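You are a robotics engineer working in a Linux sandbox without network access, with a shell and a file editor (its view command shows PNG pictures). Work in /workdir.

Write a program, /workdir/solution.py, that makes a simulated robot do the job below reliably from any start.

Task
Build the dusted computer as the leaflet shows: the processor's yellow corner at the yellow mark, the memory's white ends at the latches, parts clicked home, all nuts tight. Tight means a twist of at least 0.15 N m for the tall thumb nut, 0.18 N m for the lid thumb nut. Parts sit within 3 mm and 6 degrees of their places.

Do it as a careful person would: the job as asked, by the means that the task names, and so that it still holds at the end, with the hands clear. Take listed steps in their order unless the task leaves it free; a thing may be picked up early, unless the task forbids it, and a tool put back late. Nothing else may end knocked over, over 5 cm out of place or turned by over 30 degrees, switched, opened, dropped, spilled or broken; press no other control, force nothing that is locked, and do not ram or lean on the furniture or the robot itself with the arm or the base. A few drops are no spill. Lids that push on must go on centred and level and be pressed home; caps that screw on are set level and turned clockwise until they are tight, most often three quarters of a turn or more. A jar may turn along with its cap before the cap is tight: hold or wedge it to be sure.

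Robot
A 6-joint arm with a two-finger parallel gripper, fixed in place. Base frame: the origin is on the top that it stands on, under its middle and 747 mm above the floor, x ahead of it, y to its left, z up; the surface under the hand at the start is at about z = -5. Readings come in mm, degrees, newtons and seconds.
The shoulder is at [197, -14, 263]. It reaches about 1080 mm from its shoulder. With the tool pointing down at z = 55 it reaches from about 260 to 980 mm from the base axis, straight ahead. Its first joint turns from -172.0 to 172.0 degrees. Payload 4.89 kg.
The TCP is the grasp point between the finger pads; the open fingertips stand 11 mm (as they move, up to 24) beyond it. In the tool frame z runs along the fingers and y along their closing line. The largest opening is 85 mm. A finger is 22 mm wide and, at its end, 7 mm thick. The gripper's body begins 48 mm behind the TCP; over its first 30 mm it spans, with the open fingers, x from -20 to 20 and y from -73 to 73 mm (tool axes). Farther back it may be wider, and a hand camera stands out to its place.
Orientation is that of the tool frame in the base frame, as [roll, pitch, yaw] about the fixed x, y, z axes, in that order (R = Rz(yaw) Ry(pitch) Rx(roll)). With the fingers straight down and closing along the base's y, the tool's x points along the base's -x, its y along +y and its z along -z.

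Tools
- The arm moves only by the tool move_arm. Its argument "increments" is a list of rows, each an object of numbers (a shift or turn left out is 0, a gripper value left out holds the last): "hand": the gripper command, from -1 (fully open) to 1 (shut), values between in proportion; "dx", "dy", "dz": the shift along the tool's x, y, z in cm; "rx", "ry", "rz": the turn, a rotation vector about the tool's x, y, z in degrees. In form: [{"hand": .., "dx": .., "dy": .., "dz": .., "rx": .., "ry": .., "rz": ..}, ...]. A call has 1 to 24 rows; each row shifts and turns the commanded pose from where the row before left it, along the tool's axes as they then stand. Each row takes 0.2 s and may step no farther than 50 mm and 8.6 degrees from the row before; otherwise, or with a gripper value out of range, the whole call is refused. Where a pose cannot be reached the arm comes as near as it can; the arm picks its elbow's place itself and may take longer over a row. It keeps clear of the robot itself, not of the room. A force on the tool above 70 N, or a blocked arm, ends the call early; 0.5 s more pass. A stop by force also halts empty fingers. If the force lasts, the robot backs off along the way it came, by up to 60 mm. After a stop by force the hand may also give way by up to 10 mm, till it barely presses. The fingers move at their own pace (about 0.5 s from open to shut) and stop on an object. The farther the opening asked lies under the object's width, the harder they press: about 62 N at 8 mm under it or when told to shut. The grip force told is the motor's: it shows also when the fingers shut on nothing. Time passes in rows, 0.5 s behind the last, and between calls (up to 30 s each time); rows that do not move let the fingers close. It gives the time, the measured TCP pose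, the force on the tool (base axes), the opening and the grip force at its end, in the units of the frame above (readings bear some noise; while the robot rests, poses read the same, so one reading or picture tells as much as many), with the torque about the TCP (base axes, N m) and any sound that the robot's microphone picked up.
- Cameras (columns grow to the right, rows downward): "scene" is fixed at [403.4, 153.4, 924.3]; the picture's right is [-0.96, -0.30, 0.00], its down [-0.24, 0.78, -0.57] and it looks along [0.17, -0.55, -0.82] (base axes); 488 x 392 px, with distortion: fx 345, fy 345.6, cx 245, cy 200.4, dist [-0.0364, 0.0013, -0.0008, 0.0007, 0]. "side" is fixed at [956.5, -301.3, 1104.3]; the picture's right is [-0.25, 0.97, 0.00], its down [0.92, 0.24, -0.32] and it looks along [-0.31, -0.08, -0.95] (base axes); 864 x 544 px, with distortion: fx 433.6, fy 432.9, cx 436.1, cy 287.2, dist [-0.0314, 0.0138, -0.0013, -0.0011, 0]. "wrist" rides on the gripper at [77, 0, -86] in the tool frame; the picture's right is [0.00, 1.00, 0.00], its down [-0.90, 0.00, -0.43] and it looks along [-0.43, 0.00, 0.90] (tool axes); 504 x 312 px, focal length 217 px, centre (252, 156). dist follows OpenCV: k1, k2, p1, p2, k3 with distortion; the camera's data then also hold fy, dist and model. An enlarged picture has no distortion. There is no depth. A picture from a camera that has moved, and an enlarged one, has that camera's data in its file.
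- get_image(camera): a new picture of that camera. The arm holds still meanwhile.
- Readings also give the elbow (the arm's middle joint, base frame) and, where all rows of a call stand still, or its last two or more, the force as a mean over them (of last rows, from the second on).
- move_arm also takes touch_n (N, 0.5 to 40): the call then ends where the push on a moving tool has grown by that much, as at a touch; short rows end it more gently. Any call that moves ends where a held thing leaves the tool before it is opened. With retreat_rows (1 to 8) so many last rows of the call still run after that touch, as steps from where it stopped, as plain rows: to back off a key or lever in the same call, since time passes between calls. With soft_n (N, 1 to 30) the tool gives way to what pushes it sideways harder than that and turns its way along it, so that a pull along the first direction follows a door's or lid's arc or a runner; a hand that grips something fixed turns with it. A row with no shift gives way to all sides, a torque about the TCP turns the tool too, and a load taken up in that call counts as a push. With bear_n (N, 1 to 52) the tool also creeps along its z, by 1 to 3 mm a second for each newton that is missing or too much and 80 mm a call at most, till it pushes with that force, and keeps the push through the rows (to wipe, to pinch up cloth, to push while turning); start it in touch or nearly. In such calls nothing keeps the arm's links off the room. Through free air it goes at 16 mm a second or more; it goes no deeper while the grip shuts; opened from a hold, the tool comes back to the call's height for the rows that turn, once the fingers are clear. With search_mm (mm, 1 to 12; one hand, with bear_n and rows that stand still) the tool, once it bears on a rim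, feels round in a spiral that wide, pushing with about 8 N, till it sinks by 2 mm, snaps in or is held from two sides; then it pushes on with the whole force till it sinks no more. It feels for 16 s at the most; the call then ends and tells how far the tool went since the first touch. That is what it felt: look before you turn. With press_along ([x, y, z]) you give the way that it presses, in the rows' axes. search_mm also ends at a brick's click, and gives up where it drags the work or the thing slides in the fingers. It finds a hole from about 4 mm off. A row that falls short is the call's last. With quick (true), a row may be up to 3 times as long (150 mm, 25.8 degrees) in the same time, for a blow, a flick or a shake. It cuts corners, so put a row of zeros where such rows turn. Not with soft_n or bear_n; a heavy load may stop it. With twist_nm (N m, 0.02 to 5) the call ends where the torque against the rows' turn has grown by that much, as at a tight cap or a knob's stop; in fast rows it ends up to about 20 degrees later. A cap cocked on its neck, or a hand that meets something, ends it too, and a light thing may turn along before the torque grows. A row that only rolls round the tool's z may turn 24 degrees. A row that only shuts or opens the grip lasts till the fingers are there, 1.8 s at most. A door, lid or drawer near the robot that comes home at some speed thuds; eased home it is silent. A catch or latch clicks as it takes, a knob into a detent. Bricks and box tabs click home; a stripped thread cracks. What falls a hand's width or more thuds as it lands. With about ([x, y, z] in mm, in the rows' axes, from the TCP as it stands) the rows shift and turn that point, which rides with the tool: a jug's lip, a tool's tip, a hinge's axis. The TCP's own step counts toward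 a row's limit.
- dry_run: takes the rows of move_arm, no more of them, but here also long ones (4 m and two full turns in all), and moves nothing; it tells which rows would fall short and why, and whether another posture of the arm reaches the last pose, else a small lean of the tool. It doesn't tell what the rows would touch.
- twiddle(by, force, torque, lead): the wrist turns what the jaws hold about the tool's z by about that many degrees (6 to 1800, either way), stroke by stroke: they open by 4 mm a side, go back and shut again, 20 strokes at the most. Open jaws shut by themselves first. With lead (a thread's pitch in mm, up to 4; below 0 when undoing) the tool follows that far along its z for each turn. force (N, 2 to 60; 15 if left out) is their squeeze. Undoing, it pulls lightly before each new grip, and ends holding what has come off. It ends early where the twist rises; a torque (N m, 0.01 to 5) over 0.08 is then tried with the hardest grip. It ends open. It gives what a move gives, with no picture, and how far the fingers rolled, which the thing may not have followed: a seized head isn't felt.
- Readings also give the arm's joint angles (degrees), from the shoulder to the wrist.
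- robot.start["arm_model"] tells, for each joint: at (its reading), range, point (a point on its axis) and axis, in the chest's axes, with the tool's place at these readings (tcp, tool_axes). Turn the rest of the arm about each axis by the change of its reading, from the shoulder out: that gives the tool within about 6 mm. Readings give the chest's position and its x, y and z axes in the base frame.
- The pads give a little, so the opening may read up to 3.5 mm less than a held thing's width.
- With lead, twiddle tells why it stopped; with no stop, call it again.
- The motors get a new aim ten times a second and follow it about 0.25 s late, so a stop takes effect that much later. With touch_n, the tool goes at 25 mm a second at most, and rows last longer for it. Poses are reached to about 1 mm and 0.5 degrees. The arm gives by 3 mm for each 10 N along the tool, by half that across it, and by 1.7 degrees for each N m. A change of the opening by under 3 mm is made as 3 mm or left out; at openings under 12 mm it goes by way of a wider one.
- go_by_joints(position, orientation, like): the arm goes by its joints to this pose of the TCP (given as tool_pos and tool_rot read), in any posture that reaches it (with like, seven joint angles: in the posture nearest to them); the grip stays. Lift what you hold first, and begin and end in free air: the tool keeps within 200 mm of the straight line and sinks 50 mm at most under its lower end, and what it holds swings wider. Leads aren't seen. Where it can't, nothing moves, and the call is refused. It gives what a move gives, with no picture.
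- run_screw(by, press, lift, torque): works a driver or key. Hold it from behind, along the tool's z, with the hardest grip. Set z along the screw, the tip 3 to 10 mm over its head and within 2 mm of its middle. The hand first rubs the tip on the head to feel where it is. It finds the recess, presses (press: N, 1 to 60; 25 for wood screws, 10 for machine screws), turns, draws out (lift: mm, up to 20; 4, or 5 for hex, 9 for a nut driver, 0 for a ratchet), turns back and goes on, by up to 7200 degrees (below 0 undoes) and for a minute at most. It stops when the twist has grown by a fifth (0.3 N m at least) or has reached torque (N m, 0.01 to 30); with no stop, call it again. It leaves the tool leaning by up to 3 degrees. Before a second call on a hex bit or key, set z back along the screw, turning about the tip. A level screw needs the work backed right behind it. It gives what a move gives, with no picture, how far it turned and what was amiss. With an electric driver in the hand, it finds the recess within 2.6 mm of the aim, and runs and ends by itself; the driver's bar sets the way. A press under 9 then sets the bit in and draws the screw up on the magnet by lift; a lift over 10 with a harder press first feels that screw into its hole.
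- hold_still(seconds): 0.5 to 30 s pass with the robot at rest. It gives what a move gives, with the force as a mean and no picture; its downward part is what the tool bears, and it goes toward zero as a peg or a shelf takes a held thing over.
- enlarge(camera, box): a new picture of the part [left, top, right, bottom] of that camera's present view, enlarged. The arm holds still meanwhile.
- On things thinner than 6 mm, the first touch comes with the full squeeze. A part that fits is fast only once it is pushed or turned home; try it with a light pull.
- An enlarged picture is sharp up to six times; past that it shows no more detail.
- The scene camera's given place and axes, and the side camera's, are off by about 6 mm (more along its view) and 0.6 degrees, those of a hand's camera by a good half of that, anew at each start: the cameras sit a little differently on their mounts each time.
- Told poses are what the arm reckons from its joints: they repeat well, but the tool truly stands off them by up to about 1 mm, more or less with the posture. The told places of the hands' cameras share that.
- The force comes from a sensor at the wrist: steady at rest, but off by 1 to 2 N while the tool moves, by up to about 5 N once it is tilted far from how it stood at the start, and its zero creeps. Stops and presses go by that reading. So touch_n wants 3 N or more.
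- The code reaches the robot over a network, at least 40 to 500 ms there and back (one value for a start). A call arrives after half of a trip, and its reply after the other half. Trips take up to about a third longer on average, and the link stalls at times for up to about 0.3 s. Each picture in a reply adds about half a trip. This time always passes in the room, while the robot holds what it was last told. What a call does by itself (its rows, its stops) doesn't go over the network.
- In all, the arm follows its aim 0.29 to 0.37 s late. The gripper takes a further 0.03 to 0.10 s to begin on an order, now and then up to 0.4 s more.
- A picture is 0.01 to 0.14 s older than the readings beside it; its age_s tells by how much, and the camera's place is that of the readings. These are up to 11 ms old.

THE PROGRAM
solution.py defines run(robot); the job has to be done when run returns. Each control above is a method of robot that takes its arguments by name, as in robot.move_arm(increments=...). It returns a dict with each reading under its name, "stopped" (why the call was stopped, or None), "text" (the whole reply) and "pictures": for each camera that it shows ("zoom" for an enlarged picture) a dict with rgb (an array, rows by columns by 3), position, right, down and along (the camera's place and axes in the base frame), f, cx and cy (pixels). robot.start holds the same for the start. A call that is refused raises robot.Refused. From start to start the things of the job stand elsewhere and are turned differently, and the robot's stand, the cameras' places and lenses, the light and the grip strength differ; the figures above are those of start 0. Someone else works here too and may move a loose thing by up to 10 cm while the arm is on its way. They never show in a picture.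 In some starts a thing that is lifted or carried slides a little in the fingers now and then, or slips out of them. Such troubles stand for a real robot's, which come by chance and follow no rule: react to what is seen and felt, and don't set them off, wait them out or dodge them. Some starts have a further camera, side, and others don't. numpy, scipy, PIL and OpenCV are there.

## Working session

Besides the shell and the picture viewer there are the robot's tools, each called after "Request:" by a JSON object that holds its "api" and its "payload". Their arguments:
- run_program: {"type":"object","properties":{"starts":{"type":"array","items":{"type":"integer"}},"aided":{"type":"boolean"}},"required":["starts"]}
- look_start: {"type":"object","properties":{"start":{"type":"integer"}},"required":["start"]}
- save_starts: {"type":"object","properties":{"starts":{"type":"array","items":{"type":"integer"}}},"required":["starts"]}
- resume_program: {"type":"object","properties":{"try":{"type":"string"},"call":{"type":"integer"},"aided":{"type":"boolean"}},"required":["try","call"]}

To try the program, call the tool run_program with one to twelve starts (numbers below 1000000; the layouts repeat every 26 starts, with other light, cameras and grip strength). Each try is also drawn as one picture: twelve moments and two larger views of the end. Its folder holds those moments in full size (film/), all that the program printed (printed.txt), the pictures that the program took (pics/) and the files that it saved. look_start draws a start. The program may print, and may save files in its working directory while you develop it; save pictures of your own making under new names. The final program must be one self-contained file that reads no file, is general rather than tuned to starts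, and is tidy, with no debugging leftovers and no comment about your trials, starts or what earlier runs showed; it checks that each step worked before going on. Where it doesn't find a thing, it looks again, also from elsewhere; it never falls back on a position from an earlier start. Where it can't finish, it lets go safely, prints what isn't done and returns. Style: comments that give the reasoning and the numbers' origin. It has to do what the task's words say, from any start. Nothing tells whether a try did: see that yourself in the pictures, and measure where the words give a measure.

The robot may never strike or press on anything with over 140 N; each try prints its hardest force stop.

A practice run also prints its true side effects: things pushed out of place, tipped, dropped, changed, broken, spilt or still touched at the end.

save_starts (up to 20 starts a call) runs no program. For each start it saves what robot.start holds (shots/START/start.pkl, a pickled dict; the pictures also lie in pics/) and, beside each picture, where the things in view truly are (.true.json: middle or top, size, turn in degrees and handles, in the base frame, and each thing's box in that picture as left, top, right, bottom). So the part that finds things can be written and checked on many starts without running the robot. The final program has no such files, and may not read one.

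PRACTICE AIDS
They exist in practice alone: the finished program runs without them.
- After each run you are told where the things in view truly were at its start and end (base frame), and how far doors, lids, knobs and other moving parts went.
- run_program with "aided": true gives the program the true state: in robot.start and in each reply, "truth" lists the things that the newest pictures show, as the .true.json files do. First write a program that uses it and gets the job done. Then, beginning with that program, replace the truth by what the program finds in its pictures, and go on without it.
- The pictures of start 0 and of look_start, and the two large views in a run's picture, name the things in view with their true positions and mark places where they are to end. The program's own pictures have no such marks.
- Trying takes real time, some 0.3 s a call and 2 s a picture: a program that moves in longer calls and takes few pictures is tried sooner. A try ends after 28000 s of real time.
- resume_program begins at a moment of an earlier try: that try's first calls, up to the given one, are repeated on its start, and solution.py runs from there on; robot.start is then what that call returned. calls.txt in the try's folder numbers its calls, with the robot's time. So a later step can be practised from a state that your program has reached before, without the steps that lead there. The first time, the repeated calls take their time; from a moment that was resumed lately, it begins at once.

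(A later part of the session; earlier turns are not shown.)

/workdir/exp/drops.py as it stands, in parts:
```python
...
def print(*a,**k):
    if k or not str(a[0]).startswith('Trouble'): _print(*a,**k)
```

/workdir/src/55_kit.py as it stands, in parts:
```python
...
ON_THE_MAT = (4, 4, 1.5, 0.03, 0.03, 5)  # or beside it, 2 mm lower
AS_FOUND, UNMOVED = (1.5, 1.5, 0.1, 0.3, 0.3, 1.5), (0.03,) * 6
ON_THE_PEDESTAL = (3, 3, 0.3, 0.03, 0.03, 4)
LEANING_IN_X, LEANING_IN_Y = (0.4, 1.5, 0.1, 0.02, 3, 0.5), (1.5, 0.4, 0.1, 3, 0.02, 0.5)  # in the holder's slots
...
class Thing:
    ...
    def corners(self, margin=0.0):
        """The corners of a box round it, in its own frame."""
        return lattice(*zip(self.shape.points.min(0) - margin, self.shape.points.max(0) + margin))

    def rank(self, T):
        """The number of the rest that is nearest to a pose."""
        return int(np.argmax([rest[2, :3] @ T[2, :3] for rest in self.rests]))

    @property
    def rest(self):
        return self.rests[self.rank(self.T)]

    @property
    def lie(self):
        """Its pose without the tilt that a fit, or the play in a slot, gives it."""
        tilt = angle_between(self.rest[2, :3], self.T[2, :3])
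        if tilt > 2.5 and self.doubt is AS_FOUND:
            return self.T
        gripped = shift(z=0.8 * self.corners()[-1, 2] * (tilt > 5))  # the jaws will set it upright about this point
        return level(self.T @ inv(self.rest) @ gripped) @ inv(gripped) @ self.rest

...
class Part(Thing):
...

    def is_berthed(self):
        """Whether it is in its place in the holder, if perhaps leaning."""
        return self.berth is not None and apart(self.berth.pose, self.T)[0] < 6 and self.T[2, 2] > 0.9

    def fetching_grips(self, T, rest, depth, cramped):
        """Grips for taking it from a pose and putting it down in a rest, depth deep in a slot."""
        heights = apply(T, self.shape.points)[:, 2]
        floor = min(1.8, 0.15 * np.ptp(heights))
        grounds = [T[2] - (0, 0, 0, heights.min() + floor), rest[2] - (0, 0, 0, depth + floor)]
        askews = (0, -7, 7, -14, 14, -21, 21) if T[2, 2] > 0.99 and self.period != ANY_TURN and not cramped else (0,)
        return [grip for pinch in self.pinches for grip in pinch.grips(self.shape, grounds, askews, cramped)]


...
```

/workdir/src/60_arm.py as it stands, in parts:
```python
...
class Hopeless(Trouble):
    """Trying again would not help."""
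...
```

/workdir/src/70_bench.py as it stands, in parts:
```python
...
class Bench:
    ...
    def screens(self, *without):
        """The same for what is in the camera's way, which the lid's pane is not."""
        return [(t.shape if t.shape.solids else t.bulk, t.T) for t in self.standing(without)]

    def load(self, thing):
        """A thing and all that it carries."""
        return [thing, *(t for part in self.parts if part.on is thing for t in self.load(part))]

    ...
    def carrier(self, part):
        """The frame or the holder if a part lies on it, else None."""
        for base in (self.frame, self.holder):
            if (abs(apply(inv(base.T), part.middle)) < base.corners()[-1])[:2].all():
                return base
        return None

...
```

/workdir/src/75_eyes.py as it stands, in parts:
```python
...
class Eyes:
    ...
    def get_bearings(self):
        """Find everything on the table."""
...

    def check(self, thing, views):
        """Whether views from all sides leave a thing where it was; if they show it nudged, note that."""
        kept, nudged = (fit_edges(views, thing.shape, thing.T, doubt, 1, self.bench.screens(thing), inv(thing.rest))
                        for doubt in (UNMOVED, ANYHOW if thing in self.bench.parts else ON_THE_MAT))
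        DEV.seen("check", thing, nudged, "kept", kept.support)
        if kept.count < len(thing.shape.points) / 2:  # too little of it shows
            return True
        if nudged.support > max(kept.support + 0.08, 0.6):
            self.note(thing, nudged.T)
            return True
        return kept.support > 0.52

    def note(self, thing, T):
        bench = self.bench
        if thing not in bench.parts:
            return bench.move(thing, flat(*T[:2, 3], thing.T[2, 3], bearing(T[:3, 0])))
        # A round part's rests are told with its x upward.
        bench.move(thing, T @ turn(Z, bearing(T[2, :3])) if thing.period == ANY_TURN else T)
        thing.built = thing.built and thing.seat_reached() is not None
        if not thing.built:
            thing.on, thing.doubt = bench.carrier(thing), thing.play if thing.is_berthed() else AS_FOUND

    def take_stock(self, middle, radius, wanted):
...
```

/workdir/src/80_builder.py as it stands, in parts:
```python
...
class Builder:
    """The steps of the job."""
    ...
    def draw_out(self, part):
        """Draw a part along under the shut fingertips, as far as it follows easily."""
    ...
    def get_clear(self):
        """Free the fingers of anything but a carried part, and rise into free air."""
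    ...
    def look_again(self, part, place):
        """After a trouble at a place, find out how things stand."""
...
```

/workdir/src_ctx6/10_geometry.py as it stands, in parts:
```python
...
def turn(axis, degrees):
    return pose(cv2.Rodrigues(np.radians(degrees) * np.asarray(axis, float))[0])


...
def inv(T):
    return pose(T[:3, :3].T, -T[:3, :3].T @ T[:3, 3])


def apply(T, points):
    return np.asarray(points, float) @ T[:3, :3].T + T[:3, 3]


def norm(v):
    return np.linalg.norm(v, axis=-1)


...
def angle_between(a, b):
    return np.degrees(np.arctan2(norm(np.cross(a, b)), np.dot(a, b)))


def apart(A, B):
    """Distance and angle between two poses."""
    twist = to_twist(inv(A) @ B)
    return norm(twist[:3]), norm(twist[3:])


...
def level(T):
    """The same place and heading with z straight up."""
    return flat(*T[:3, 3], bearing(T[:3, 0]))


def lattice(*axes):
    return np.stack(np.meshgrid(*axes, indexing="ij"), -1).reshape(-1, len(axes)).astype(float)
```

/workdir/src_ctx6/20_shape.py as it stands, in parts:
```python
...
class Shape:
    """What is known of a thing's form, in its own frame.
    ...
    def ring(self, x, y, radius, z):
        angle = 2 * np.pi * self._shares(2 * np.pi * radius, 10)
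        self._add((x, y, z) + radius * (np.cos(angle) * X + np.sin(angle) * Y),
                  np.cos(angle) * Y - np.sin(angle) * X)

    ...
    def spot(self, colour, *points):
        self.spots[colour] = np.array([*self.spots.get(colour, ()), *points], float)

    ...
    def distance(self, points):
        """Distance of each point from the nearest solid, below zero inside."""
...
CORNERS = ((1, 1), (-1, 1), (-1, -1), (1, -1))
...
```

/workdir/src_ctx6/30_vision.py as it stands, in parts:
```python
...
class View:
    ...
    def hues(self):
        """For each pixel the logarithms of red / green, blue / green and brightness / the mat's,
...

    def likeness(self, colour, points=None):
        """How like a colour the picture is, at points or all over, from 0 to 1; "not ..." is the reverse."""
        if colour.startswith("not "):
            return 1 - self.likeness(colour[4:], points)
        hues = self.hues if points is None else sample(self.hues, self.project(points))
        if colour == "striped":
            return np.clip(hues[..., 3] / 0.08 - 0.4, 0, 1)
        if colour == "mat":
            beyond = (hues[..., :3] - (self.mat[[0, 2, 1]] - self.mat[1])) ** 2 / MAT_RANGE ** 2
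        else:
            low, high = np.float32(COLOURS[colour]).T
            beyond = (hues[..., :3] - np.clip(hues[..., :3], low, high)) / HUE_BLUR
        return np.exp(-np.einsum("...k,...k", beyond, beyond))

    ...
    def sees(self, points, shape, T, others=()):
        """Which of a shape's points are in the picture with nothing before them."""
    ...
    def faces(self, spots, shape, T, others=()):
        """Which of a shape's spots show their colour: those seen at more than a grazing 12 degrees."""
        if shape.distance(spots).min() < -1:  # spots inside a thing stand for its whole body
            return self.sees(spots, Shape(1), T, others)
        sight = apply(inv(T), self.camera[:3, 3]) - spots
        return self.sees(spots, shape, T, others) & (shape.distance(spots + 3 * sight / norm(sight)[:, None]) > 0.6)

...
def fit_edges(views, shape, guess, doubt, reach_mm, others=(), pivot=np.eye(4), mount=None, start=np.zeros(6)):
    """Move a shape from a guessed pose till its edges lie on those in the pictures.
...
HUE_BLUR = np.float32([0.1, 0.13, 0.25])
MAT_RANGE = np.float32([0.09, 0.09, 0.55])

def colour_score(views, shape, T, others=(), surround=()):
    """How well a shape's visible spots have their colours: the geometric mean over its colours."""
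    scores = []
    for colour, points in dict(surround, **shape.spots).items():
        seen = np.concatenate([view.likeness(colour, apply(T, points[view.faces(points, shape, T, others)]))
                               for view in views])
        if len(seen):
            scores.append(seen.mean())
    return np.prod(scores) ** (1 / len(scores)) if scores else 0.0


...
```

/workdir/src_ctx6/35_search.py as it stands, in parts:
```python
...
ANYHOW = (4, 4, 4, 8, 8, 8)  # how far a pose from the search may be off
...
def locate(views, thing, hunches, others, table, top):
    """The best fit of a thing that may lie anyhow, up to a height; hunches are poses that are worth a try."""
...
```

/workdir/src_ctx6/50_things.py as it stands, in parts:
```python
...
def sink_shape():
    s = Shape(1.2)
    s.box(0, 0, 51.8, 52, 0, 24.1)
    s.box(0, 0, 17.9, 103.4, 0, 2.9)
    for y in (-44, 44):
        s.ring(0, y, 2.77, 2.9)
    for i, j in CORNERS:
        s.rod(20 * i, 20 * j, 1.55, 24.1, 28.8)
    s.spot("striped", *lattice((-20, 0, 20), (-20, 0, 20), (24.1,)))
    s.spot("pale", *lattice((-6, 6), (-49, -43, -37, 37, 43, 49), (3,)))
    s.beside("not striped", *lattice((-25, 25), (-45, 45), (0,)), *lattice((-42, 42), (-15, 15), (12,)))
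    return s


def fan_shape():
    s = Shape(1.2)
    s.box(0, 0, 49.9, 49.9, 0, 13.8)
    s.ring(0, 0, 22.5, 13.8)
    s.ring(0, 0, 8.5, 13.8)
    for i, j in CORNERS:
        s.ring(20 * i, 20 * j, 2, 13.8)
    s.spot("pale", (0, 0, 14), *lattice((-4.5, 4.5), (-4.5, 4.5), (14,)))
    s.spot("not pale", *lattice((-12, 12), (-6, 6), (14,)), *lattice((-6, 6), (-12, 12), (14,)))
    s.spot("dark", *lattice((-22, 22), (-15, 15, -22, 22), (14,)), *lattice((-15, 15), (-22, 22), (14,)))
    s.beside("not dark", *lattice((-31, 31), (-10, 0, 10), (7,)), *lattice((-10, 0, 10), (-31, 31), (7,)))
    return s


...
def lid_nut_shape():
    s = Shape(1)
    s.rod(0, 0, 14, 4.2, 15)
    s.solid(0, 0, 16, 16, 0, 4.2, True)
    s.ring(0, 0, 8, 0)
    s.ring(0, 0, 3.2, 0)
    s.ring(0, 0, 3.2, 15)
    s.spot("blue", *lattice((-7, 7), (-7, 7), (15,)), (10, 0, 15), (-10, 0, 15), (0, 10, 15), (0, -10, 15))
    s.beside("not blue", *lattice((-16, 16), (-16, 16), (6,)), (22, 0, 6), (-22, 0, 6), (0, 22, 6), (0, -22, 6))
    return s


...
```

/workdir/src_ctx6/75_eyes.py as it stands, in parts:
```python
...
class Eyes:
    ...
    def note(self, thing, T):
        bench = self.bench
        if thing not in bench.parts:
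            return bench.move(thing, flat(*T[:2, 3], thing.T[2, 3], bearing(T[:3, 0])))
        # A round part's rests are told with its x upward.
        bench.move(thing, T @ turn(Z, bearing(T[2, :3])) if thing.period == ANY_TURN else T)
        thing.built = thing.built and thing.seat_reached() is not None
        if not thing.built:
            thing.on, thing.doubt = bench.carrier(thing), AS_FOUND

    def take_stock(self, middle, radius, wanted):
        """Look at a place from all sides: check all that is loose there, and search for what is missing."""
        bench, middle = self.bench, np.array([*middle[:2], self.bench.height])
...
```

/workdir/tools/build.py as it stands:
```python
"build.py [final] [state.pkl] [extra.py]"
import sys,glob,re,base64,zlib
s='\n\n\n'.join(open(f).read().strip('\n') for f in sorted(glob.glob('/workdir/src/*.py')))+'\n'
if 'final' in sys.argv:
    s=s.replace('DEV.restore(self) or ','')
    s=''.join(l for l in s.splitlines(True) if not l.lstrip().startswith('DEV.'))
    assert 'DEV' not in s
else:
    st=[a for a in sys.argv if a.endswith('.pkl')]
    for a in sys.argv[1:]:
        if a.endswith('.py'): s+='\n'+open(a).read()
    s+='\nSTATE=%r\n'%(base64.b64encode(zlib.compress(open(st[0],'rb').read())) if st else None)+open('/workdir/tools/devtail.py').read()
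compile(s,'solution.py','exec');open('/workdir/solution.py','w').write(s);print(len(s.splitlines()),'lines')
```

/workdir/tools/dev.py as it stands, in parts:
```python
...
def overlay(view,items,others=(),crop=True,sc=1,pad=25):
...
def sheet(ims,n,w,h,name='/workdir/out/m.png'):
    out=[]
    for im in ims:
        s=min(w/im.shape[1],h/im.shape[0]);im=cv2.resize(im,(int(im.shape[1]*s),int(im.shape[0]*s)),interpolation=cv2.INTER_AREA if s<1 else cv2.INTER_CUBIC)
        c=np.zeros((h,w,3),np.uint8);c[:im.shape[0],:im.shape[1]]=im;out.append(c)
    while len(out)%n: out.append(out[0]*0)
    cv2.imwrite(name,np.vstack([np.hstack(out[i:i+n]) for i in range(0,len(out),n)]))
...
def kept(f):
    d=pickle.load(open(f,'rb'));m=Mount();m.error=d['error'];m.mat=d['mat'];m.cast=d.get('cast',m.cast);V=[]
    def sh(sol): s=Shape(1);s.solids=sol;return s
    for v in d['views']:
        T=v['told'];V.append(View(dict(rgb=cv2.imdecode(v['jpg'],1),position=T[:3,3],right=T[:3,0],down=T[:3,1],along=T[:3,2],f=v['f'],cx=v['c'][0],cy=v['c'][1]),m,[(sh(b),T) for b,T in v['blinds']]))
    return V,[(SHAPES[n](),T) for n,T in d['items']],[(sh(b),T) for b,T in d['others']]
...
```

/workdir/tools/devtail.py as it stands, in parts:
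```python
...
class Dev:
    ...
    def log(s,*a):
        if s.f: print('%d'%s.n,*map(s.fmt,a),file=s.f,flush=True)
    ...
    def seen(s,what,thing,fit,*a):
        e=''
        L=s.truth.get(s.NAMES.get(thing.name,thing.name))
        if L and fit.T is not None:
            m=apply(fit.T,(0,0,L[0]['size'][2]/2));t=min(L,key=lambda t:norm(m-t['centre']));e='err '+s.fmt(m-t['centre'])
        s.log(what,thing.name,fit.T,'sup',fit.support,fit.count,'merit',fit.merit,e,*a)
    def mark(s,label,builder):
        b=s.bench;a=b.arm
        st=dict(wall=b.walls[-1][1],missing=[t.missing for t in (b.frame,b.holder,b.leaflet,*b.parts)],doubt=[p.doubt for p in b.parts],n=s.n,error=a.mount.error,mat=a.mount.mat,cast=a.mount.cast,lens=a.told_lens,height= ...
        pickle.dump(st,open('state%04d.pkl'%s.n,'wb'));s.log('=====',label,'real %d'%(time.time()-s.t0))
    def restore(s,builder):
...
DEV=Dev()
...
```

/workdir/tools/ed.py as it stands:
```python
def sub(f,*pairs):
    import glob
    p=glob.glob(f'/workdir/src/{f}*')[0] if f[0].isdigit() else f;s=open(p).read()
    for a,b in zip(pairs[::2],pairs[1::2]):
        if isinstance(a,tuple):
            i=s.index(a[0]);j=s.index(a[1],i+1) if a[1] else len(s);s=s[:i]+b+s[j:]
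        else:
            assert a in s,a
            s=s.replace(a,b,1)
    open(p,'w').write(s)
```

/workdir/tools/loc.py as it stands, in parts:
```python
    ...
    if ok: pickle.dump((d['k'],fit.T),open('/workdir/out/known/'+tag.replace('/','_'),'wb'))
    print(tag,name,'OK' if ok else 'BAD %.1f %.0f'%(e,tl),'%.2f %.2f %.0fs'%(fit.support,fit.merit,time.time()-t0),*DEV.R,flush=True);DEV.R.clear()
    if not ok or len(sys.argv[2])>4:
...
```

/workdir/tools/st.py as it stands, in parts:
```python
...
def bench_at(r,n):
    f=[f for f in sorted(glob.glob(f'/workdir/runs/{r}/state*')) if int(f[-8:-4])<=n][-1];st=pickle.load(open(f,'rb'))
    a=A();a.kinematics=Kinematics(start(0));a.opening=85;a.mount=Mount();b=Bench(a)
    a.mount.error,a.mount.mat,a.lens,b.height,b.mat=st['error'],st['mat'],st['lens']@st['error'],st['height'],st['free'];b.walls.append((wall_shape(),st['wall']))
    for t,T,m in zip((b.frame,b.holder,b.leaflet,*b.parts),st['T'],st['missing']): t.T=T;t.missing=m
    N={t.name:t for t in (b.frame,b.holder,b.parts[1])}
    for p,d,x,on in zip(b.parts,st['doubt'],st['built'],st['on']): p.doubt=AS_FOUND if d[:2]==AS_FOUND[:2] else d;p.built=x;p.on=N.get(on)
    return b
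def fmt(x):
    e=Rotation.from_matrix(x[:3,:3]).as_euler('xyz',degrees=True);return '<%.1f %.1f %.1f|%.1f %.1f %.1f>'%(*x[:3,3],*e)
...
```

```bash
cd /workdir && grep -n "^def " tools/dev.py; cat > /tmp/c.py <<'E'
exec(open('/workdir/tools/st.py').read())
for r in ('029_start5','029_start2','029_start7','029_start9','029_start50'):
  f=sorted(glob.glob(f'runs/{r}/v*stock.pkl'))[0];n=int(f.split('/v')[1][:4]);b=bench_at(r,n-20);views=load_views(f)[0] if 'load_views' in globals() else None
  if views is None: break
E
sed -n 1,25p tools/case.py | cut -c1-220
```

```text
5:def overlay(view,items,others=(),crop=True,sc=1,pad=25):
15:def sheet(ims,n,w,h,name='/workdir/out/m.png'):
22:def fit_params(views,build,p0,T,doubt,mount=None,reaches=(2,1.5,1,.7,.5,.5),others=(),fitf=False,sig=2):
58:def load(pattern,mount): return [View(pickle.load(open(f,'rb')),mount) for f in sorted(glob.glob(pattern))]
59:def truth(i):
67:def start(i): return pickle.load(open(f'/workdir/shots/{i}/start.pkl','rb'))
69:def stitched(i,k,verbose=False):
83:def true_pose(t):
88:def kept(f):
96:def ortho(v,T,x0,x1,y0,y1,z,sc=20,tick=2,plane='xy'):
"case.py run:call:partindex ... : crops of the stock views about a part"
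exec(open('/workdir/tools/st.py').read())
ims=[]
for c in sys.argv[1:]:
    r,n,k=c.split(':');r=r.replace('_','_start');b=bench_at(r,int(n));p=b.parts[int(k)]
    base=b.carrier(p);print(c,p.name,'rank',p.rank(p.T),'on',base and base.name,fmt(inv(base.T)@p.T if base else shift(z=-b.height)@p.T))
    f=[f for f in sorted(glob.glob(f'/workdir/runs/{r}/*stock*')) if int(f.split('/v')[-1][:4])<=int(n)][-1]
    V=kept(f)[0];v=max(V,key=lambda v:v.sees(p.shape.points,Shape(1),p.T).mean()**2*v.scale(p.middle)*abs(unit(v.camera[:3,3]-p.middle)[2]))
    im=overlay(v,[(p.shape,p.T)],b.screens(p),sc=2,pad=130).copy();cv2.putText(im,c,(4,24),0,.8,(0,255,255),2);ims.append(im)
sheet(ims,min(4,len(ims)),470,400)
```

```bash
cd /workdir && cat > /tmp/c.py <<'E'
exec(open('/workdir/tools/st.py').read())
ims=[]
for r in ('029_start5','029_start2','029_start7','029_start9','029_start50'):
  f=sorted(glob.glob(f'runs/{r}/v*stock.pkl'))[0];n=int(f.split('/v')[1][:4]);b=bench_at(r,n-20);V=kept(f)[0];o=[]
  for t in (b.frame,b.holder,*b.parts[1:]):
    k,m=(fit_edges(V,t.shape,t.T,d,1,b.screens(t),inv(t.rest)) for d in (UNMOVED,ANYHOW if t in b.parts else ON_THE_MAT))
    if k.count>len(t.shape.points)/2: o.append('%s %.2f>%.2f(%.1f,%.0f)'%(t.name[:5],k.support,m.support,*apart(k.T,m.T)))
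  print(r,*o)
  if r=='029_start5':
    p=b.parts[6];ims=[overlay(v,[(p.shape,p.T)],b.screens(p),sc=3,pad=30) for v in V if v.sees(p.shape.points,Shape(1),p.T).mean()>.9]
sheet(ims[:3],3,500,400)
E
python3 /tmp/c.py
```

```text
029_start5 frame 0.44>0.79(2.0,0) holde 0.46>0.47(0.2,0) tall  0.44>0.90(6.1,3) tall  0.17>0.81(2.1,2) fan 0.41>0.82(1.5,0) memor 0.36>0.64(4.3,8) memor 0.42>0.66(3.2,7) netwo 0.10>0.37(2.9,6) power 0.07>0.67(1.5,0) drive 0.54>0.55(0.7,1) lid 0.36>0.79(1.7,1) lid n 0.09>0.39(2.5,9) lid n 0.18>0.93(1.9,0)
029_start2 frame 0.77>0.80(0.4,0) holde 0.57>0.84(1.1,0) memor 0.20>0.45(7.4,15) memor 0.62>0.87(4.8,9) netwo 0.45>0.92(1.8,4) power 0.72>0.84(1.1,2) drive 0.81>0.97(1.0,1) lid n 0.81>0.90(6.1,2) lid n 0.54>0.86(1.1,1)
029_start7 frame 0.89>0.89(0.0,0) holde 0.50>0.85(1.6,0) tall  0.56>0.89(1.7,1) tall  0.38>0.89(1.4,1) fan 0.51>0.90(1.1,1) memor 0.08>0.22(1.8,3) memor 0.49>0.93(3.7,8) netwo 0.09>0.69(4.2,5) drive 0.57>0.95(1.4,0) lid 0.66>0.83(1.7,1) lid n 0.49>0.95(1.3,0)
029_start9 frame 0.88>0.88(0.0,0) holde 0.52>0.52(0.5,0) heat  0.53>0.71(1.9,2) tall  0.52>0.93(0.8,1) fan 0.54>0.86(1.6,1) memor 0.36>0.82(4.1,6) memor 0.43>0.69(2.1,5) power 0.63>0.94(1.8,0) lid 0.57>0.89(1.3,0) lid n 0.78>0.96(1.5,0)
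029_start50 frame 0.34>0.51(2.1,0) holde 0.92>0.93(0.3,0) tall  0.37>0.81(1.6,2) tall  0.29>0.86(1.6,0) memor 0.63>0.95(1.0,1) memor 0.56>0.89(1.2,3) netwo 0.20>0.61(0.6,2) power 0.21>0.96(1.7,0) drive 0.83>0.83(0.4,0) lid n 0.27>0.93(1.6,1) lid n 0.27>0.94(1.9,1)
```

View /workdir/out/m.png

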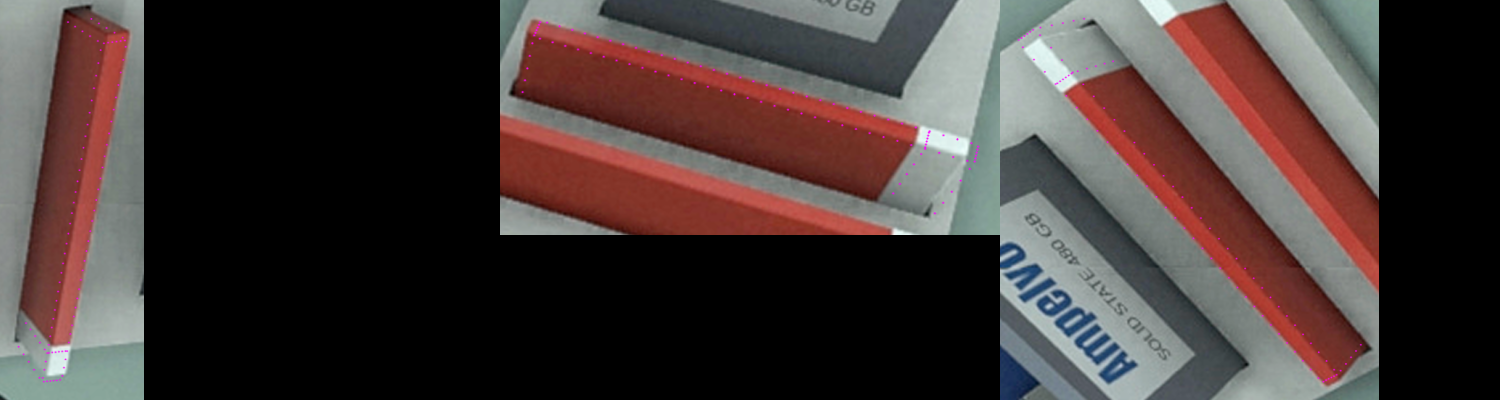

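```bash
cd /workdir && python3 - <<'E'
import glob,re
for f in sorted(glob.glob('runs/02[78]_*/log.txt')):
    L=open(f).read().split('\n');o=[];st=0
    for l in L:
        if ' way ' in l: st=2
        m=re.search(r'refit (memory stick|network card|drive) <(.*?)\|(.*?)> sup (\S+).*err \[(.*?)\] by \[(.*?)\]',l)
        if m and st:
            st-=1;a=[float(x) for x in m[3].split()];e=[float(x) for x in m[5].split()]
            o.append('%s%.1f/%.1f/%s'%(m[1][0] if st else '',max(abs(a[0]),abs(a[1])),(e[0]**2+e[1]**2)**.5,m[4][1:]))
    if o: print(f[5:15],*o)
E
```

```text
027_start1 m4.4/0.5/.00 4.1/0.4/.90 m4.0/0.7/.00 3.7/0.6/.94 m4.9/1.2/.97 5.0/1.1/.96 n3.4/0.4/.92 3.3/0.3/.91 d0.8/0.4/.99 0.3/0.3/.99
027_start1 m1.9/0.2/.92 1.5/0.3/.86 m1.8/0.4/.91 1.1/0.8/.93 n3.7/1.3/.92 3.6/1.1/.78 d0.6/1.1/.93 0.6/1.1/.93
027_start3 m8.1/2.1/.95 8.0/2.1/.92 m2.6/0.9/.70 2.8/0.8/.60 n3.8/0.6/.86 4.1/0.4/.89 d0.6/0.8/.96 0.2/0.5/.95
027_start6 m1.9/0.7/.82 1.0/0.7/.76 m1.9/1.0/.92 1.7/0.8/.72 n3.0/0.7/.94 3.0/0.3/.91 d0.4/1.1/.98 0.4/1.1/.94 d1.3/1.5/.95 1.2/1.5/.90
028_start1 m2.4/1.2/.87 2.4/0.5/.82 m1.8/0.4/.88 1.3/0.3/.86 n3.4/0.3/.94 3.3/0.4/.96 d0.2/0.1/.94 0.0/0.1/.96
028_start3 m3.5/1.6/.89 3.4/1.6/.75 m2.5/0.3/.76 2.8/0.4/.78 n3.3/0.5/.88 3.3/0.5/.90 d0.2/0.5/.00 0.2/0.5/.00
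028_start4 m2.1/0.5/.85 1.7/0.5/.91 m1.4/0.6/.96 1.4/0.6/.98 n3.2/0.5/.93 3.2/0.5/.90 d0.4/0.3/.93 0.6/0.2/.89
028_start5 m1.7/1.2/.79 1.5/1.1/.70 m1.0/1.2/.88 0.9/1.2/.91 n3.3/0.7/.85 3.2/0.7/.86 d0.0/0.3/.96 0.2/0.5/.88
```

```bash
cd /workdir && cat > /tmp/e.py <<'E'
exec(open('/workdir/tools/ed.py').read())
sub('55',("        tilt = angle_between(self.rest[2, :3]","    @property\n    def middle"),'''        if self.doubt is AS_FOUND and angle_between(self.rest[2, :3], self.T[2, :3]) > 2.5:
            return self.T
        return level(self.T @ inv(self.rest)) @ self.rest

''',"AS_FOUND, UNMOVED = (1.5, 1.5, 0.1, 0.3, 0.3, 1.5), (0.03,) * 6\n","AS_FOUND = (1.5, 1.5, 0.1, 0.3, 0.3, 1.5)\n",
("    def is_berthed(","    def fetching_grips"),'''    def is_berthed(self):
        """Whether it is in its place in the holder, if perhaps leaning."""
        return self.berth is not None and np.less(apart(self.berth.pose, self.T), np.add((4, 4), self.berth.depth)).all()

''')
sub('75',("    def check(self, thing, views):","    def note("),'''    def check(self, thing, views):
        """Whether views from all sides leave a thing about where it was; if they show it nudged, note that."""
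        doubt = ANYHOW if thing in self.bench.parts else ON_THE_MAT
        fit = fit_edges(views, thing.shape, thing.T, doubt, 3, self.bench.screens(thing), inv(thing.rest))
        DEV.seen("check", thing, fit)
        if fit.count < len(thing.shape.points) / 2:  # too little of it shows
            return True
        # Such views are taken from afar, and agree with each other to about 2 mm.
        if fit.support > 0.6 and norm(apply(fit.T, thing.corners()) - apply(thing.T, thing.corners())).mean() > 4:
            self.note(thing, fit.T)
        return fit.support > 0.45

''',"""bench.carrier(thing), thing.play if thing.is_berthed() else AS_FOUND
""","""bench.carrier(thing), AS_FOUND
        if thing.is_berthed():
            thing.T, thing.doubt = thing.berth.pose, thing.play
""")
E
python3 /tmp/e.py; for x in "029_start7 266" "029_start9 479" "029_start50 1346" "029_start9 1558"; do set -- $x; echo == $1; W=170 tools/tr $1 $2 7 2; done
```

```text
== 029_start7
660 m 3 t581 <145.8 -332.6 51.9|179.9 -45.1 -55.6> F [0.1 -1.6 2.2] w 69.9 0
661 m 3 t583 <146.6 -332.0 51.7|179.9 -45.1 -55.6> F [0.1 -1.4 2.3] w 69.9 0.1
662 m 7 touch_n=5 t585 <147.0 -331.8 25.7|179.9 -45.1 -55.6> F [0.2 -1.6 2.3] w 69.9 0
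664 m 1 t587 <146.8 -331.8 25.8|179.8 -45.1 -55.4> F [0.1 -0.9 2.4] w 53.2 60.8
665 m 5 touch_n=8 t588 <164.8 -357.8 25.0|-0.1 0.1 -55.7> F [0 -1.2 0.7] w 53.2 60.8
666 DROP chest axes: [[1.0, 0, 0], [0, 1.0,
667 m 8 t593 <97.2 -161.7 110.5|0 0 -30.6> F [0.4 -1.5 1.6] w 0 48.9
667 TROUBLE heat sink it slipped out of the fingers
668 m 1 t594 <69.7 -145.3 136.0|180.0 -45.1 -30.6> F [0.4 -1.5 1.5] w 85.1 0
== 029_start9
645 refit fan <712.0 -173.7 -2.2|0 0.2 75.9> sup 0.72 859 merit 0.72 err [-0.98 0.34 0.78] by [-0.19 -0.05 -0.04 -0.06 -0.2 -0.03]
646 m 3 t731 <-5.6 -164.5 45.1|-180.0 0.2 72.8> F [-0.2 -0.5 -0.3] w 62.4 0.1
647 m 6 touch_n=5 t733 <-5.6 -164.5 23.9|-180.0 0.2 72.8> F [-0.8 -0.7 -0.5] w 62.4 0.2
649 m 1 t735 <-5.6 -164.5 24.1|-180.0 0.2 73.2> F [-0.2 -0.5 -0.1] w 49.9 59.5
650 m 5 touch_n=8 t736 <-5.5 -165.1 24.7|0 0.2 -106.8> F [-0.6 -0.3 -1.4] w 49.9 59.3
651 DROP chest axes: [[1.0, -0.0001, 0], [0.000
652 m 10 t740 <-30.5 10.3 157.3|0.1 0.2 -89.8> F [-0.2 -0.7 -0.5] w 0 42.9
652 TROUBLE fan it slipped out of the fingers
653 m 1 t742 <-30.5 10.5 181.7|179.9 0.2 90.2> F [-0.5 -0.6 -0.4] w 85.2 0.1
== 029_start50
2171 in hand 2
2171 refit frame <357.4 -486.4 -2.2|0 0 -167.3> sup 0.9 283 merit 0.23 err [0.39 0.59 -0.18] by [-0.08 -0.27 0.12 0 0 0]
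2172 m 3 t2249 <93.9 -2.0 35.3|-0.2 0.3 -179.9> F [1.2 0.1 -0.6] w 6.8 64.4
2173 m 3 t2250 <93.8 -1.8 35.4|0 0 -179.9> F [1.2 -0.2 -0.4] w 6.8 64.6
2174 m 3 t2251 <94.2 -2.6 34.9|0 0 -179.9> F [0.7 0.3 -1.2] w 6.8 64.7
2175 m 24 touch_n=3.5 t2253 <94.1 -2.5 32.8|-0.1 0 180.0> F [0.7 0.1 0.5] w 6.8 64.9 row 5: TOUCH
2175 height 9 20.84
2175 TROUBLE drive it does not go into its place
2176 m 5 touch_n=12 t2255 <94.1 -3.3 72.7|0 0 -179.9> F [0.8 0.3 -0.8] w 6.8 64.6
== 029_start9
2458 refit lid <719.5 -338.3 105.1|0.1 -0.1 -177.1> sup 0.45 348 merit 0.1 err [-309.46 -35.26 108.15] by [-2.01 -0.19 2.41 0 0.1 -0.14]
2458 in hand 3
2458 refit frame <715.4 -338.7 -2.7|0 0 -177.1> sup 0.72 831 merit 0.46 err [-0.54 0.31 0.26] by [0.23 -0.14 -0.18 0 0 -0.03]
2459 m 3 t3005 <0.8 -0.2 109.0|0.2 0.3 0.1> F [-2.6 -1.8 2.3] w 15.6 59.8
2460 m 24 touch_n=3.5 t3006 <0.8 0 109.0|0.3 0.3 0.1> F [-1.5 -0.6 -1.8] w 15.6 59.0 row 3: TOUCH
2460 height 9 19.01
2460 TROUBLE lid it does not go into its place
2461 m 3 touch_n=12 t3008 <1.5 0 128.6|0.3 0.1 0.2> F [-0.4 -0.4 -5.4] w 15.6 59.8
```

```bash
cd /workdir && python3 tools/tl.py 029_start9 | cut -c1-330; grep -E "round|locate" runs/029_start7/log.txt | awk '$1>667 && $1<760' | cut -c1-130 | head -14;  grep -E "round|locate" runs/029_start9/log.txt | awk '$1>652 && $1<740' | cut -c1-130 | head -14
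```

```text
029_start9 
processor@100: w D slip#50 L(.80 e2)
heat sink@169: w D slip#81 L(.83 e1) w
tall nut@269: w w w D slip#267 L(.85 e1) w D slip#316 L(.79 e2)
fan@636: w D slip#479 L(.35 e199) L(.40 e190) L(frame .36 e2) L(holder .84 e1) L(.11 e165) L(networ .58 e1) L(frame .33 e3) L(.22 e407) L(memory .48 e2) L(networ .11 e251) L(drive .41 e112) L(frame .67 e1) L(.41 e197) L(memory .54 e3) L(drive .25 e366) L(.35 e348) L(.22 e1446) GIVEUP#677
memory stick@943: w w D slip#736 L(.94 e156) NOWAY#754 L(drive .48 e13)+ L(drive .39 e2)+ L(drive .45 e2)+ L(drive .42 e1)+ L(drive .48 e1)+ L(drive .44 e1)+ L(holder .76 e4) L(drive .43 e1)+ GIVEUP#918
network card@1320: L(holder .87 e3) L(.62 e3) L(drive .26 e43) w D slip#969 L(.82 e563) w there is no free way for the arm#987 w there is no free way for the arm#1004 w there is no free way for the arm#1021 w there is no free way for the arm#1038 w there is no free way for the arm#1055 w there is no free way for the arm#1072 w t
power module@1702: w w D
drive@1778: L(.28 e4) L(.47 e14) L(.23 e37) L(.35 e103) L(heat s .63 e1) L(.28 e254) L(.33 e724) L(.40 e1691) GIVEUP#1319 L(.27 e2) L(.32 e38) L(.37 e65) L(.33 e101) L(.32 e85) L(.27 e816) L(.49 e1988)+
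lid@2360: w D nogo#1558 L(holder .27 e5) slip#1582 L(frame .24 e2) L(holder .59 e3) L(.75 e687) L(frame .55 e1) w
lid nut@2624: w D w D slip#1704 L(holder .93 e4) L(.86 e58) w w 2868 end real 5673.93
707 round 0 1 <919.4 -200.7 22.0|130.5 84.1 7.6> 0.73 0.24
707 round 1 0 <901.2 -232.8 42.4|-33.8 -4.1 -33.1> 0.24 0.08
707 round 1 1 <919.1 -200.9 23.5|-110.6 -81.2 167.5> 0.48 0.16
707 round 1 3 <919.3 -200.7 22.1|-130.2 -84.1 -172.7> 0.73 0.24
707 round 1 0.30 <916.4 -203.8 26.9|76.7 43.7 -47.9> 0.28 0.20
707 locate heat sink <919.3 -200.7 22.1|130.0 84.1 7.1> sup 0.73 3737 merit 0.24 err [0.25 0.75 0.10]
707 locate fan <949.6 -39.3 -7.6|-0.2 -0.2 6.0> sup 0.84 3114 merit 0.84 err [0.61 0.69 -0.59]
750 round 0 1 <919.4 -200.7 21.9|130.7 84.2 7.9> 0.73 0.24
750 round 1 0 <921.6 -209.1 14.2|-17.1 -4.8 65.3> 0.21 0.10
750 round 1 1 <924.6 -211.2 12.2|0.8 40.5 -122.8> 0.28 0.18
750 round 1 3 <919.4 -200.7 21.9|-130.7 -84.2 -172.1> 0.73 0.24
750 round 1 0.30 <919.9 -207.5 10.0|-61.6 -60.1 120.7> 0.42 0.23
750 locate heat sink <919.4 -200.7 21.9|130.7 84.2 7.8> sup 0.73 3709 merit 0.24 err [0.34 0.74 -0.06]
691 round 0 1 <754.9 -365.8 72.2|156.3 89.3 -111.1> 0.51 0.31
691 round 1 0 <674.8 -227.0 11.3|177.9 -0.3 -166.5> 0.52 0.13
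691 round 1 1 <756.4 -353.6 61.4|54.9 -2.5 -2.8> 0.48 0.27
691 round 1 3 <754.6 -355.3 74.8|8.6 75.2 -88.5> 0.51 0.34
691 round 1 0.30 <753.4 -355.2 39.2|-5.3 -28.0 -179.3> 0.45 0.25
691 locate fan <754.3 -355.2 75.8|10.6 74.5 -86.1> sup 0.52 2560 merit 0.35 err [41.50 -188.85 48.66]
734 round 0 1 <753.3 -360.8 72.1|145.6 -89.6 126.7> 0.51 0.31
734 round 1 0 <756.4 -354.8 40.8|10.7 20.4 -9.0> 0.42 0.23
734 round 1 1 <668.7 -201.6 12.0|179.4 0.3 13.7> 0.98 0.31
734 round 1 3 <668.7 -201.6 12.0|-179.4 -0.3 -166.3> 0.98 0.31
734 round 1 0.30 <668.7 -201.6 12.0|179.4 0.3 13.7> 0.98 0.31
734 locate fan <752.7 -361.2 72.1|168.3 -82.8 104.0> sup 0.62 1668 merit 0.40 err [40.47 -181.25 42.20]
```

```bash
cd /workdir && cat > /tmp/c.py <<'E'
exec(open('/workdir/tools/st.py').read())
ims=[]
for r,n in (('029_start7',668),('029_start9',653)):
  f=[f for f in sorted(glob.glob(f'runs/{r}/v*stock.pkl')) if int(f.split('/v')[1][:4])>n][0];V=kept(f)[0];print(f,len(V));ims+=[v.rgb for v in V[1:6:2]]
sheet(ims,3,500,340)
E
python3 /tmp/c.py
```

```text
runs/029_start7/v0707_stock.pkl 7
runs/029_start9/v0691_stock.pkl 7
```

View /workdir/out/m.png

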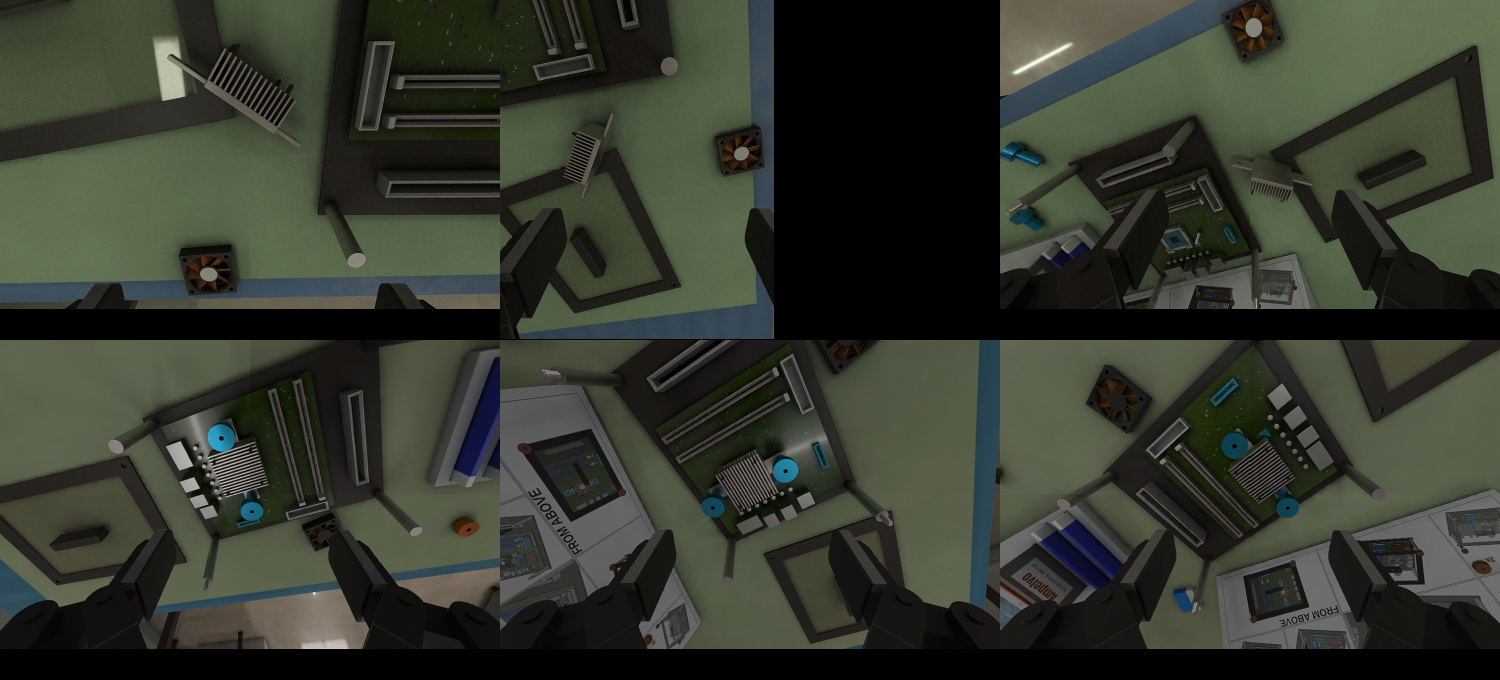

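```bash
cd /workdir && cat > /tmp/e.py <<'E'
exec(open('/workdir/tools/ed.py').read())
sub('50','''    s.spot("striped", *lattice((-20, 0, 20), (-20, 0, 20), (24.1,)))
    s.spot("pale", *lattice((-6, 6), (-49, -43, -37, 37, 43, 49), (3,)))
''','''    s.spot("striped", *lattice((-20, 0, 20), (-20, 0, 20), (24.1,)), *lattice((-25.9, 25.9), (-10, 10), (17,)))
    s.spot("pale", *lattice((-6, 6), (-49, -43, -37, 37, 43, 49), (0, 3)))
''','''    s.ring(0, 0, 22.5, 13.8)
    s.ring(0, 0, 8.5, 13.8)
    for i, j in CORNERS:
        s.ring(20 * i, 20 * j, 2, 13.8)
''','''    s.ring(0, 0, 8.5, 13.8)  # label
    for z in (0, 13.8):
        s.ring(0, 0, 22.5, z)
        for i, j in CORNERS:
            s.ring(20 * i, 20 * j, 2, z)
''','''*lattice((-6, 6), (-12, 12), (14,)))''','''*lattice((-6, 6), (-12, 12), (14,)), (0, 0, 0))''',
'''(-15, 15, -22, 22), (14,)), *lattice((-15, 15), (-22, 22), (14,)))''','''(-15, 15, -22, 22), (14,)), *lattice((-15, 15), (-22, 22), (0, 14)))''',
'''s.spot("blue", *lattice((-7, 7), (-7, 7), (15,)), (10, 0, 15), (-10, 0, 15), (0, 10, 15), (0, -10, 15))''','''s.spot("blue", *(apply(turn(Z, angle), (10, 0, 13.5)) for angle in range(0, 360, 45)))''')
sub('30','''    def likeness(self, colour, points=None):
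        """How like a colour the picture is, at points or all over, from 0 to 1; "not ..." is the reverse."""
''','''    def likeness(self, colour, points=None, shaded=False):
        """How like a colour the picture is, at points or all over, from 0 to 1; "not ..." is the reverse."""
''','''            beyond = (hues[..., :3] - np.clip(hues[..., :3], low, high)) / HUE_BLUR
''','''            beyond = (hues[..., :3] - np.clip(hues[..., :3], low - np.outer(shaded, SHADE), high)) / HUE_BLUR
''',"MAT_RANGE =","SHADE = np.float32([0, 0, 0.8])  # how much darker a face may be if it does not look up\nMAT_RANGE =",
("        seen = np.concatenate([view.likeness(colour, apply(T, points[","        if len(seen)"),'''        shaded = shape.distance(points + 3 * T[2, :3]) < 2
        seen = np.concatenate([view.likeness(colour, apply(T, points), shaded)[view.faces(points, shape, T, others)]
                               for view in views])
''')
E
python3 /tmp/e.py; cat > tools/loc2.py <<'E'
"loc2.py run:call:part : rerun locate on the first stock views after a call"
exec(open('/workdir/tools/st.py').read())
DEV.log=lambda *a:None
for c in sys.argv[1:]:
    r,n,k=c.split(':');r=r.replace('_','_start');f=[f for f in sorted(glob.glob(f'runs/{r}/v*stock.pkl')) if int(f.split('/v')[1][:4])>int(n)][0];V=kept(f)[0]
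    b=bench_at(r,int(f.split('/v')[1][:4])-1);p=b.parts[int(k)];t=time.time()
    fit=locate(V,p,[p.T]+([p.berth.pose] if p.berth else []),b.screens(*b.load(p)),b,b.height+113);print(c,p.name,fmt(fit.T),'%.2f %.2f %.0fs'%(fit.support,fit.merit,time.time()-t),'colour %.2f'%colour_score(V,p.shape,fit.T,b.screens(p)),fit.count/len(V)/len(p.shape.points))
E
python3 tools/loc2.py 029_7:668:1 029_9:653:4 029_9:700:4 029_9:1778:9;  cat tools/det2.py | head -20 | cut -c1-200; grep -n "drive" runs/029_start50/log.txt | awk -F'[: ]' '$2>2040 && $2<2100' | cut -c1-200 | head -14
```

```text
029_7:668:1 heat sink <919.3 -200.7 22.1|130.1 84.1 7.2> 0.73 0.57 85s colour 0.67 0.5679331306990881
029_9:653:4 fan <672.0 -203.7 10.8|-179.7 3.0 95.4> 0.43 0.39 74s colour 0.92 0.4657534246575342
029_9:700:4 fan <668.8 -201.7 12.1|179.3 0.2 13.6> 0.90 0.90 45s colour 1.00 0.5056751467710372
029_9:1778:9 drive <412.3 -306.5 13.7|0.2 -8.9 -8.1> 0.55 0.55 50s colour 0.99 0.5154639175257731
"det2.py NAME RUNS: merits in the first surveys"
exec(open('/workdir/tools/dev.py').read())
class A: pass
b=Bench(A());things=(b.frame,b.holder,b.leaflet,*b.parts);ims=[]
for r in sys.argv[2:]:
    st=pickle.load(open(sorted(glob.glob(f'/workdir/runs/{r}/state*'))[0],'rb'))
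    V=[kept(f)[0][0] for f in sorted(glob.glob(f'/workdir/runs/{r}/*survey*'))[:5]]
    v=V.pop(0);red,blue,*_=np.median(sample(v.hues,v.project(b.frame.shape.spots['dark'],st['T'][0])),0)
    for v in V: v.mount.cast=v.mount.cast+np.float32([red+.08,0,blue-.07]);v.mat=np.log(np.float32(st['mat'])+4)-v.mount.cast;v.mount.error=st['error']
    for t,T in zip(things,st['T']):
        if t.name.startswith(sys.argv[1]):
            o=[]
            for v in V:
                F=sightings(v,t.shape,t.usual,t.period if t.usual is UPRIGHT else 360,st['T'][0][:3,3],680,most=4)
                g=best_of(f for f in F if apart(f.T,T)[0]<12);x=best_of(f for f in F if apart(f.T,T)[0]>12)
                o.append('%.2f(s%.2f)/%.2f'%(g.merit,g.support,x.merit))
                if g.T is not None: last=overlay(v,[(t.shape,g.T)],sc=2)
            print(r,*o,flush=True);ims.append(last)
sheet(ims,3,600,480)
1211:2055 ===== drive real 2254
1215:2060 refit drive <325.2 -190.5 0.8|-0.0 0.5 88.8> sup 0.90 179 merit 0.90 err [0.20 -0.17 -0.22] by [-0.36 -0.38 0.01 -0.00 0.50 -0.04]
1218:2065 refit drive <325.1 -190.5 0.8|-0.0 0.5 88.8> sup 0.89 370 merit 0.89 err [0.14 -0.18 -0.21] by [-0.02 0.06 0.00 -0.00 0.02 -0.04]
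1223:2077 refit drive <266.5 -507.9 69.8|0.2 0.3 12.8> sup 0.86 78 merit 0.58 err [0.68 0.02 -0.20] by [0.41 -0.06 -0.00 0.01 -0.00 -0.22]
1224:2077 refit drive <266.5 -507.8 70.2|0.1 0.3 12.8> sup 0.87 78 merit 0.59 err [0.68 0.15 0.23] by [0.57 -0.03 -0.43 0.01 -0.12 -0.25]
1225:2077 refit drive <266.5 -507.8 70.2|0.1 0.3 12.8> sup 0.87 78 merit 0.59 err [0.68 0.15 0.23] by [0.58 -0.03 -0.43 0.01 -0.13 -0.25]
1229:2082 refit drive <266.1 -508.5 35.1|-0.2 0.0 12.9> sup 0.86 77 merit 0.57 err [0.11 -0.41 0.10] by [0.03 0.07 -0.00 0.00 -0.01 -0.08]
1230:2082 refit drive <266.1 -508.5 35.5|-0.3 0.0 12.9> sup 0.91 77 merit 0.61 err [0.09 -0.34 0.52] by [0.16 0.07 -0.42 0.00 -0.14 -0.09]
1231:2082 refit drive <266.1 -508.5 35.5|-0.3 0.0 12.9> sup 0.91 77 merit 0.61 err [0.09 -0.34 0.52] by [0.16 0.07 -0.42 0.00 -0.14 -0.09]
1245:2096 refit drive <265.6 -506.9 34.7|-0.1 0.0 12.6> sup 0.51 77 merit 0.36 err [0.63 -4.81 14.71] by [0.21 -0.22 -0.00 0.00 0.00 -0.04]
1246:2096 refit drive <264.7 -500.9 27.4|-0.4 0.0 12.6> sup 0.75 64 merit 0.50 err [-0.37 1.32 7.35] by [6.51 0.11 7.35 0.00 -0.25 0.02]
1247:2096 refit drive <264.7 -501.0 27.5|-1.1 0.0 12.5> sup 0.78 60 merit 0.52 err [-0.47 1.69 7.48] by [7.15 0.10 7.21 0.00 -0.98 0.03]
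```

```bash
cd /workdir && W=150 tools/tr 029_start50 1234 0 18; top -bn1 | head -12 | tail -6
```

```text
2083 DROP chest axes: [[1.0, 0, 0], [0, 1.0,
2084 m 3 t2165 <93.5 0.5 34.8|-0.2 0 179.9> F [0.6 -0.1 -0.3] w 6.8 63.9
2085 m 3 t2167 <93.7 0.3 35.3|-0.2 0.1 179.9> F [1.2 0.1 -0.3] w 6.8 64.5
2086 m 3 t2168 <93.7 0.3 35.2|-0.2 0.1 179.9> F [0.9 0.5 -0.1] w 6.8 64.5
2087 m 3 t2169 <94.4 0.5 34.9|-0.2 0.1 179.9> F [0.9 -0.5 -0.5] w 6.8 64.2
2088 m 3 t2171 <94.1 0.2 35.2|0.2 -0.1 179.9> F [0.7 0.9 -0.4] w 6.8 64.9
2089 m 3 t2172 <94.4 0.2 34.9|0.2 -0.1 179.9> F [1.1 1.5 -0.5] w 6.8 64.3
2090 m 3 t2173 <93.9 0.1 35.7|-0.1 -0.1 179.9> F [0.3 2.6 0.8] w 6.8 64.3
2091 m 24 touch_n=3.5 t2175 <94.0 0.2 34.6|-0.2 -0.1 179.9> F [1.2 0.4 0] w 6.8 64.9 row 3: TOUCH
2091 height 0 22.55
2092 m 1 touch_n=8 t2176 <93.9 -0.1 37.1|-0.1 0.1 179.9> F [0.8 2.4 -1.8] w 6.8 64.2
2096 refit drive <265.6 -506.9 34.7|-0.1 0 12.6> sup 0.51 77 merit 0.36 err [0.63 -4.81 14.71] by [0.21 -0.22 0 0 0 -0.04]
2096 refit drive <264.7 -500.9 27.4|-0.4 0 12.6> sup 0.75 64 merit 0.5 err [-0.37 1.32 7.35] by [6.51 0.11 7.35 0 -0.25 0.02]
2096 in hand 1
2096 refit frame <357.4 -486.6 -2.2|0 0 -167.3> sup 0.93 225 merit 0.03 err [0.43 0.39 -0.25] by [-0.08 0.1 -0.06 0 0 0]
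2097 m 3 t2179 <93.4 -0.9 34.9|0.3 0 -180.0> F [1.6 -0.2 -0.9] w 6.8 64.6
2098 m 3 t2180 <93.8 -0.7 35.2|0.3 0 -179.9> F [1.0 -0.2 -1.2] w 6.8 64.3
2099 m 3 t2181 <93.8 -0.5 35.2|0.2 0 179.9> F [0.9 -0.1 -0.8] w 6.8 64.3
  PID USER      PR  NI    VIRT    RES    SHR S  %CPU  %MEM     TIME+ COMMAND
    1 root      10 -10   65992  14084  10196 S   0.0   0.3   1:48.34 process_a+
    2 root      20   0       0      0      0 S   0.0   0.0   0:00.00 kthreadd
    3 root      20   0       0      0      0 S   0.0   0.0   0:00.00 pool_work+
    4 root       0 -20       0      0      0 I   0.0   0.0   0:00.00 kworker/R+
    5 root       0 -20       0      0      0 I   0.0   0.0   0:00.00 kworker/R+
```

```bash
cd /workdir && cat > exp/t1.py <<'E'
_b=Builder.build
def _build(self):
    DEV.restore(self) or self.eyes.get_bearings();DEV.restore=lambda b:True
    P=self.bench.parts;lid=P[10];T=lid.T
    try:
        DEV.mark('lid',self);self.draw_out(lid);self.look_again(lid,None);print('lid',apart(T,lid.T))
    except Trouble as t: print('lid',t);self.get_clear()
    DEV.drops={'processor':2};DEV.span=(6,24)
    _f=self.fasten
    def fasten(p,s):
        r=_f(p,s)
        if r: raise Hopeless('cpu done')
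        return r
    self.fasten=fasten
    _b(self)
Builder.build=_build
E
python3 tools/build.py exp/t1.py
```

```text
2446 lines
```

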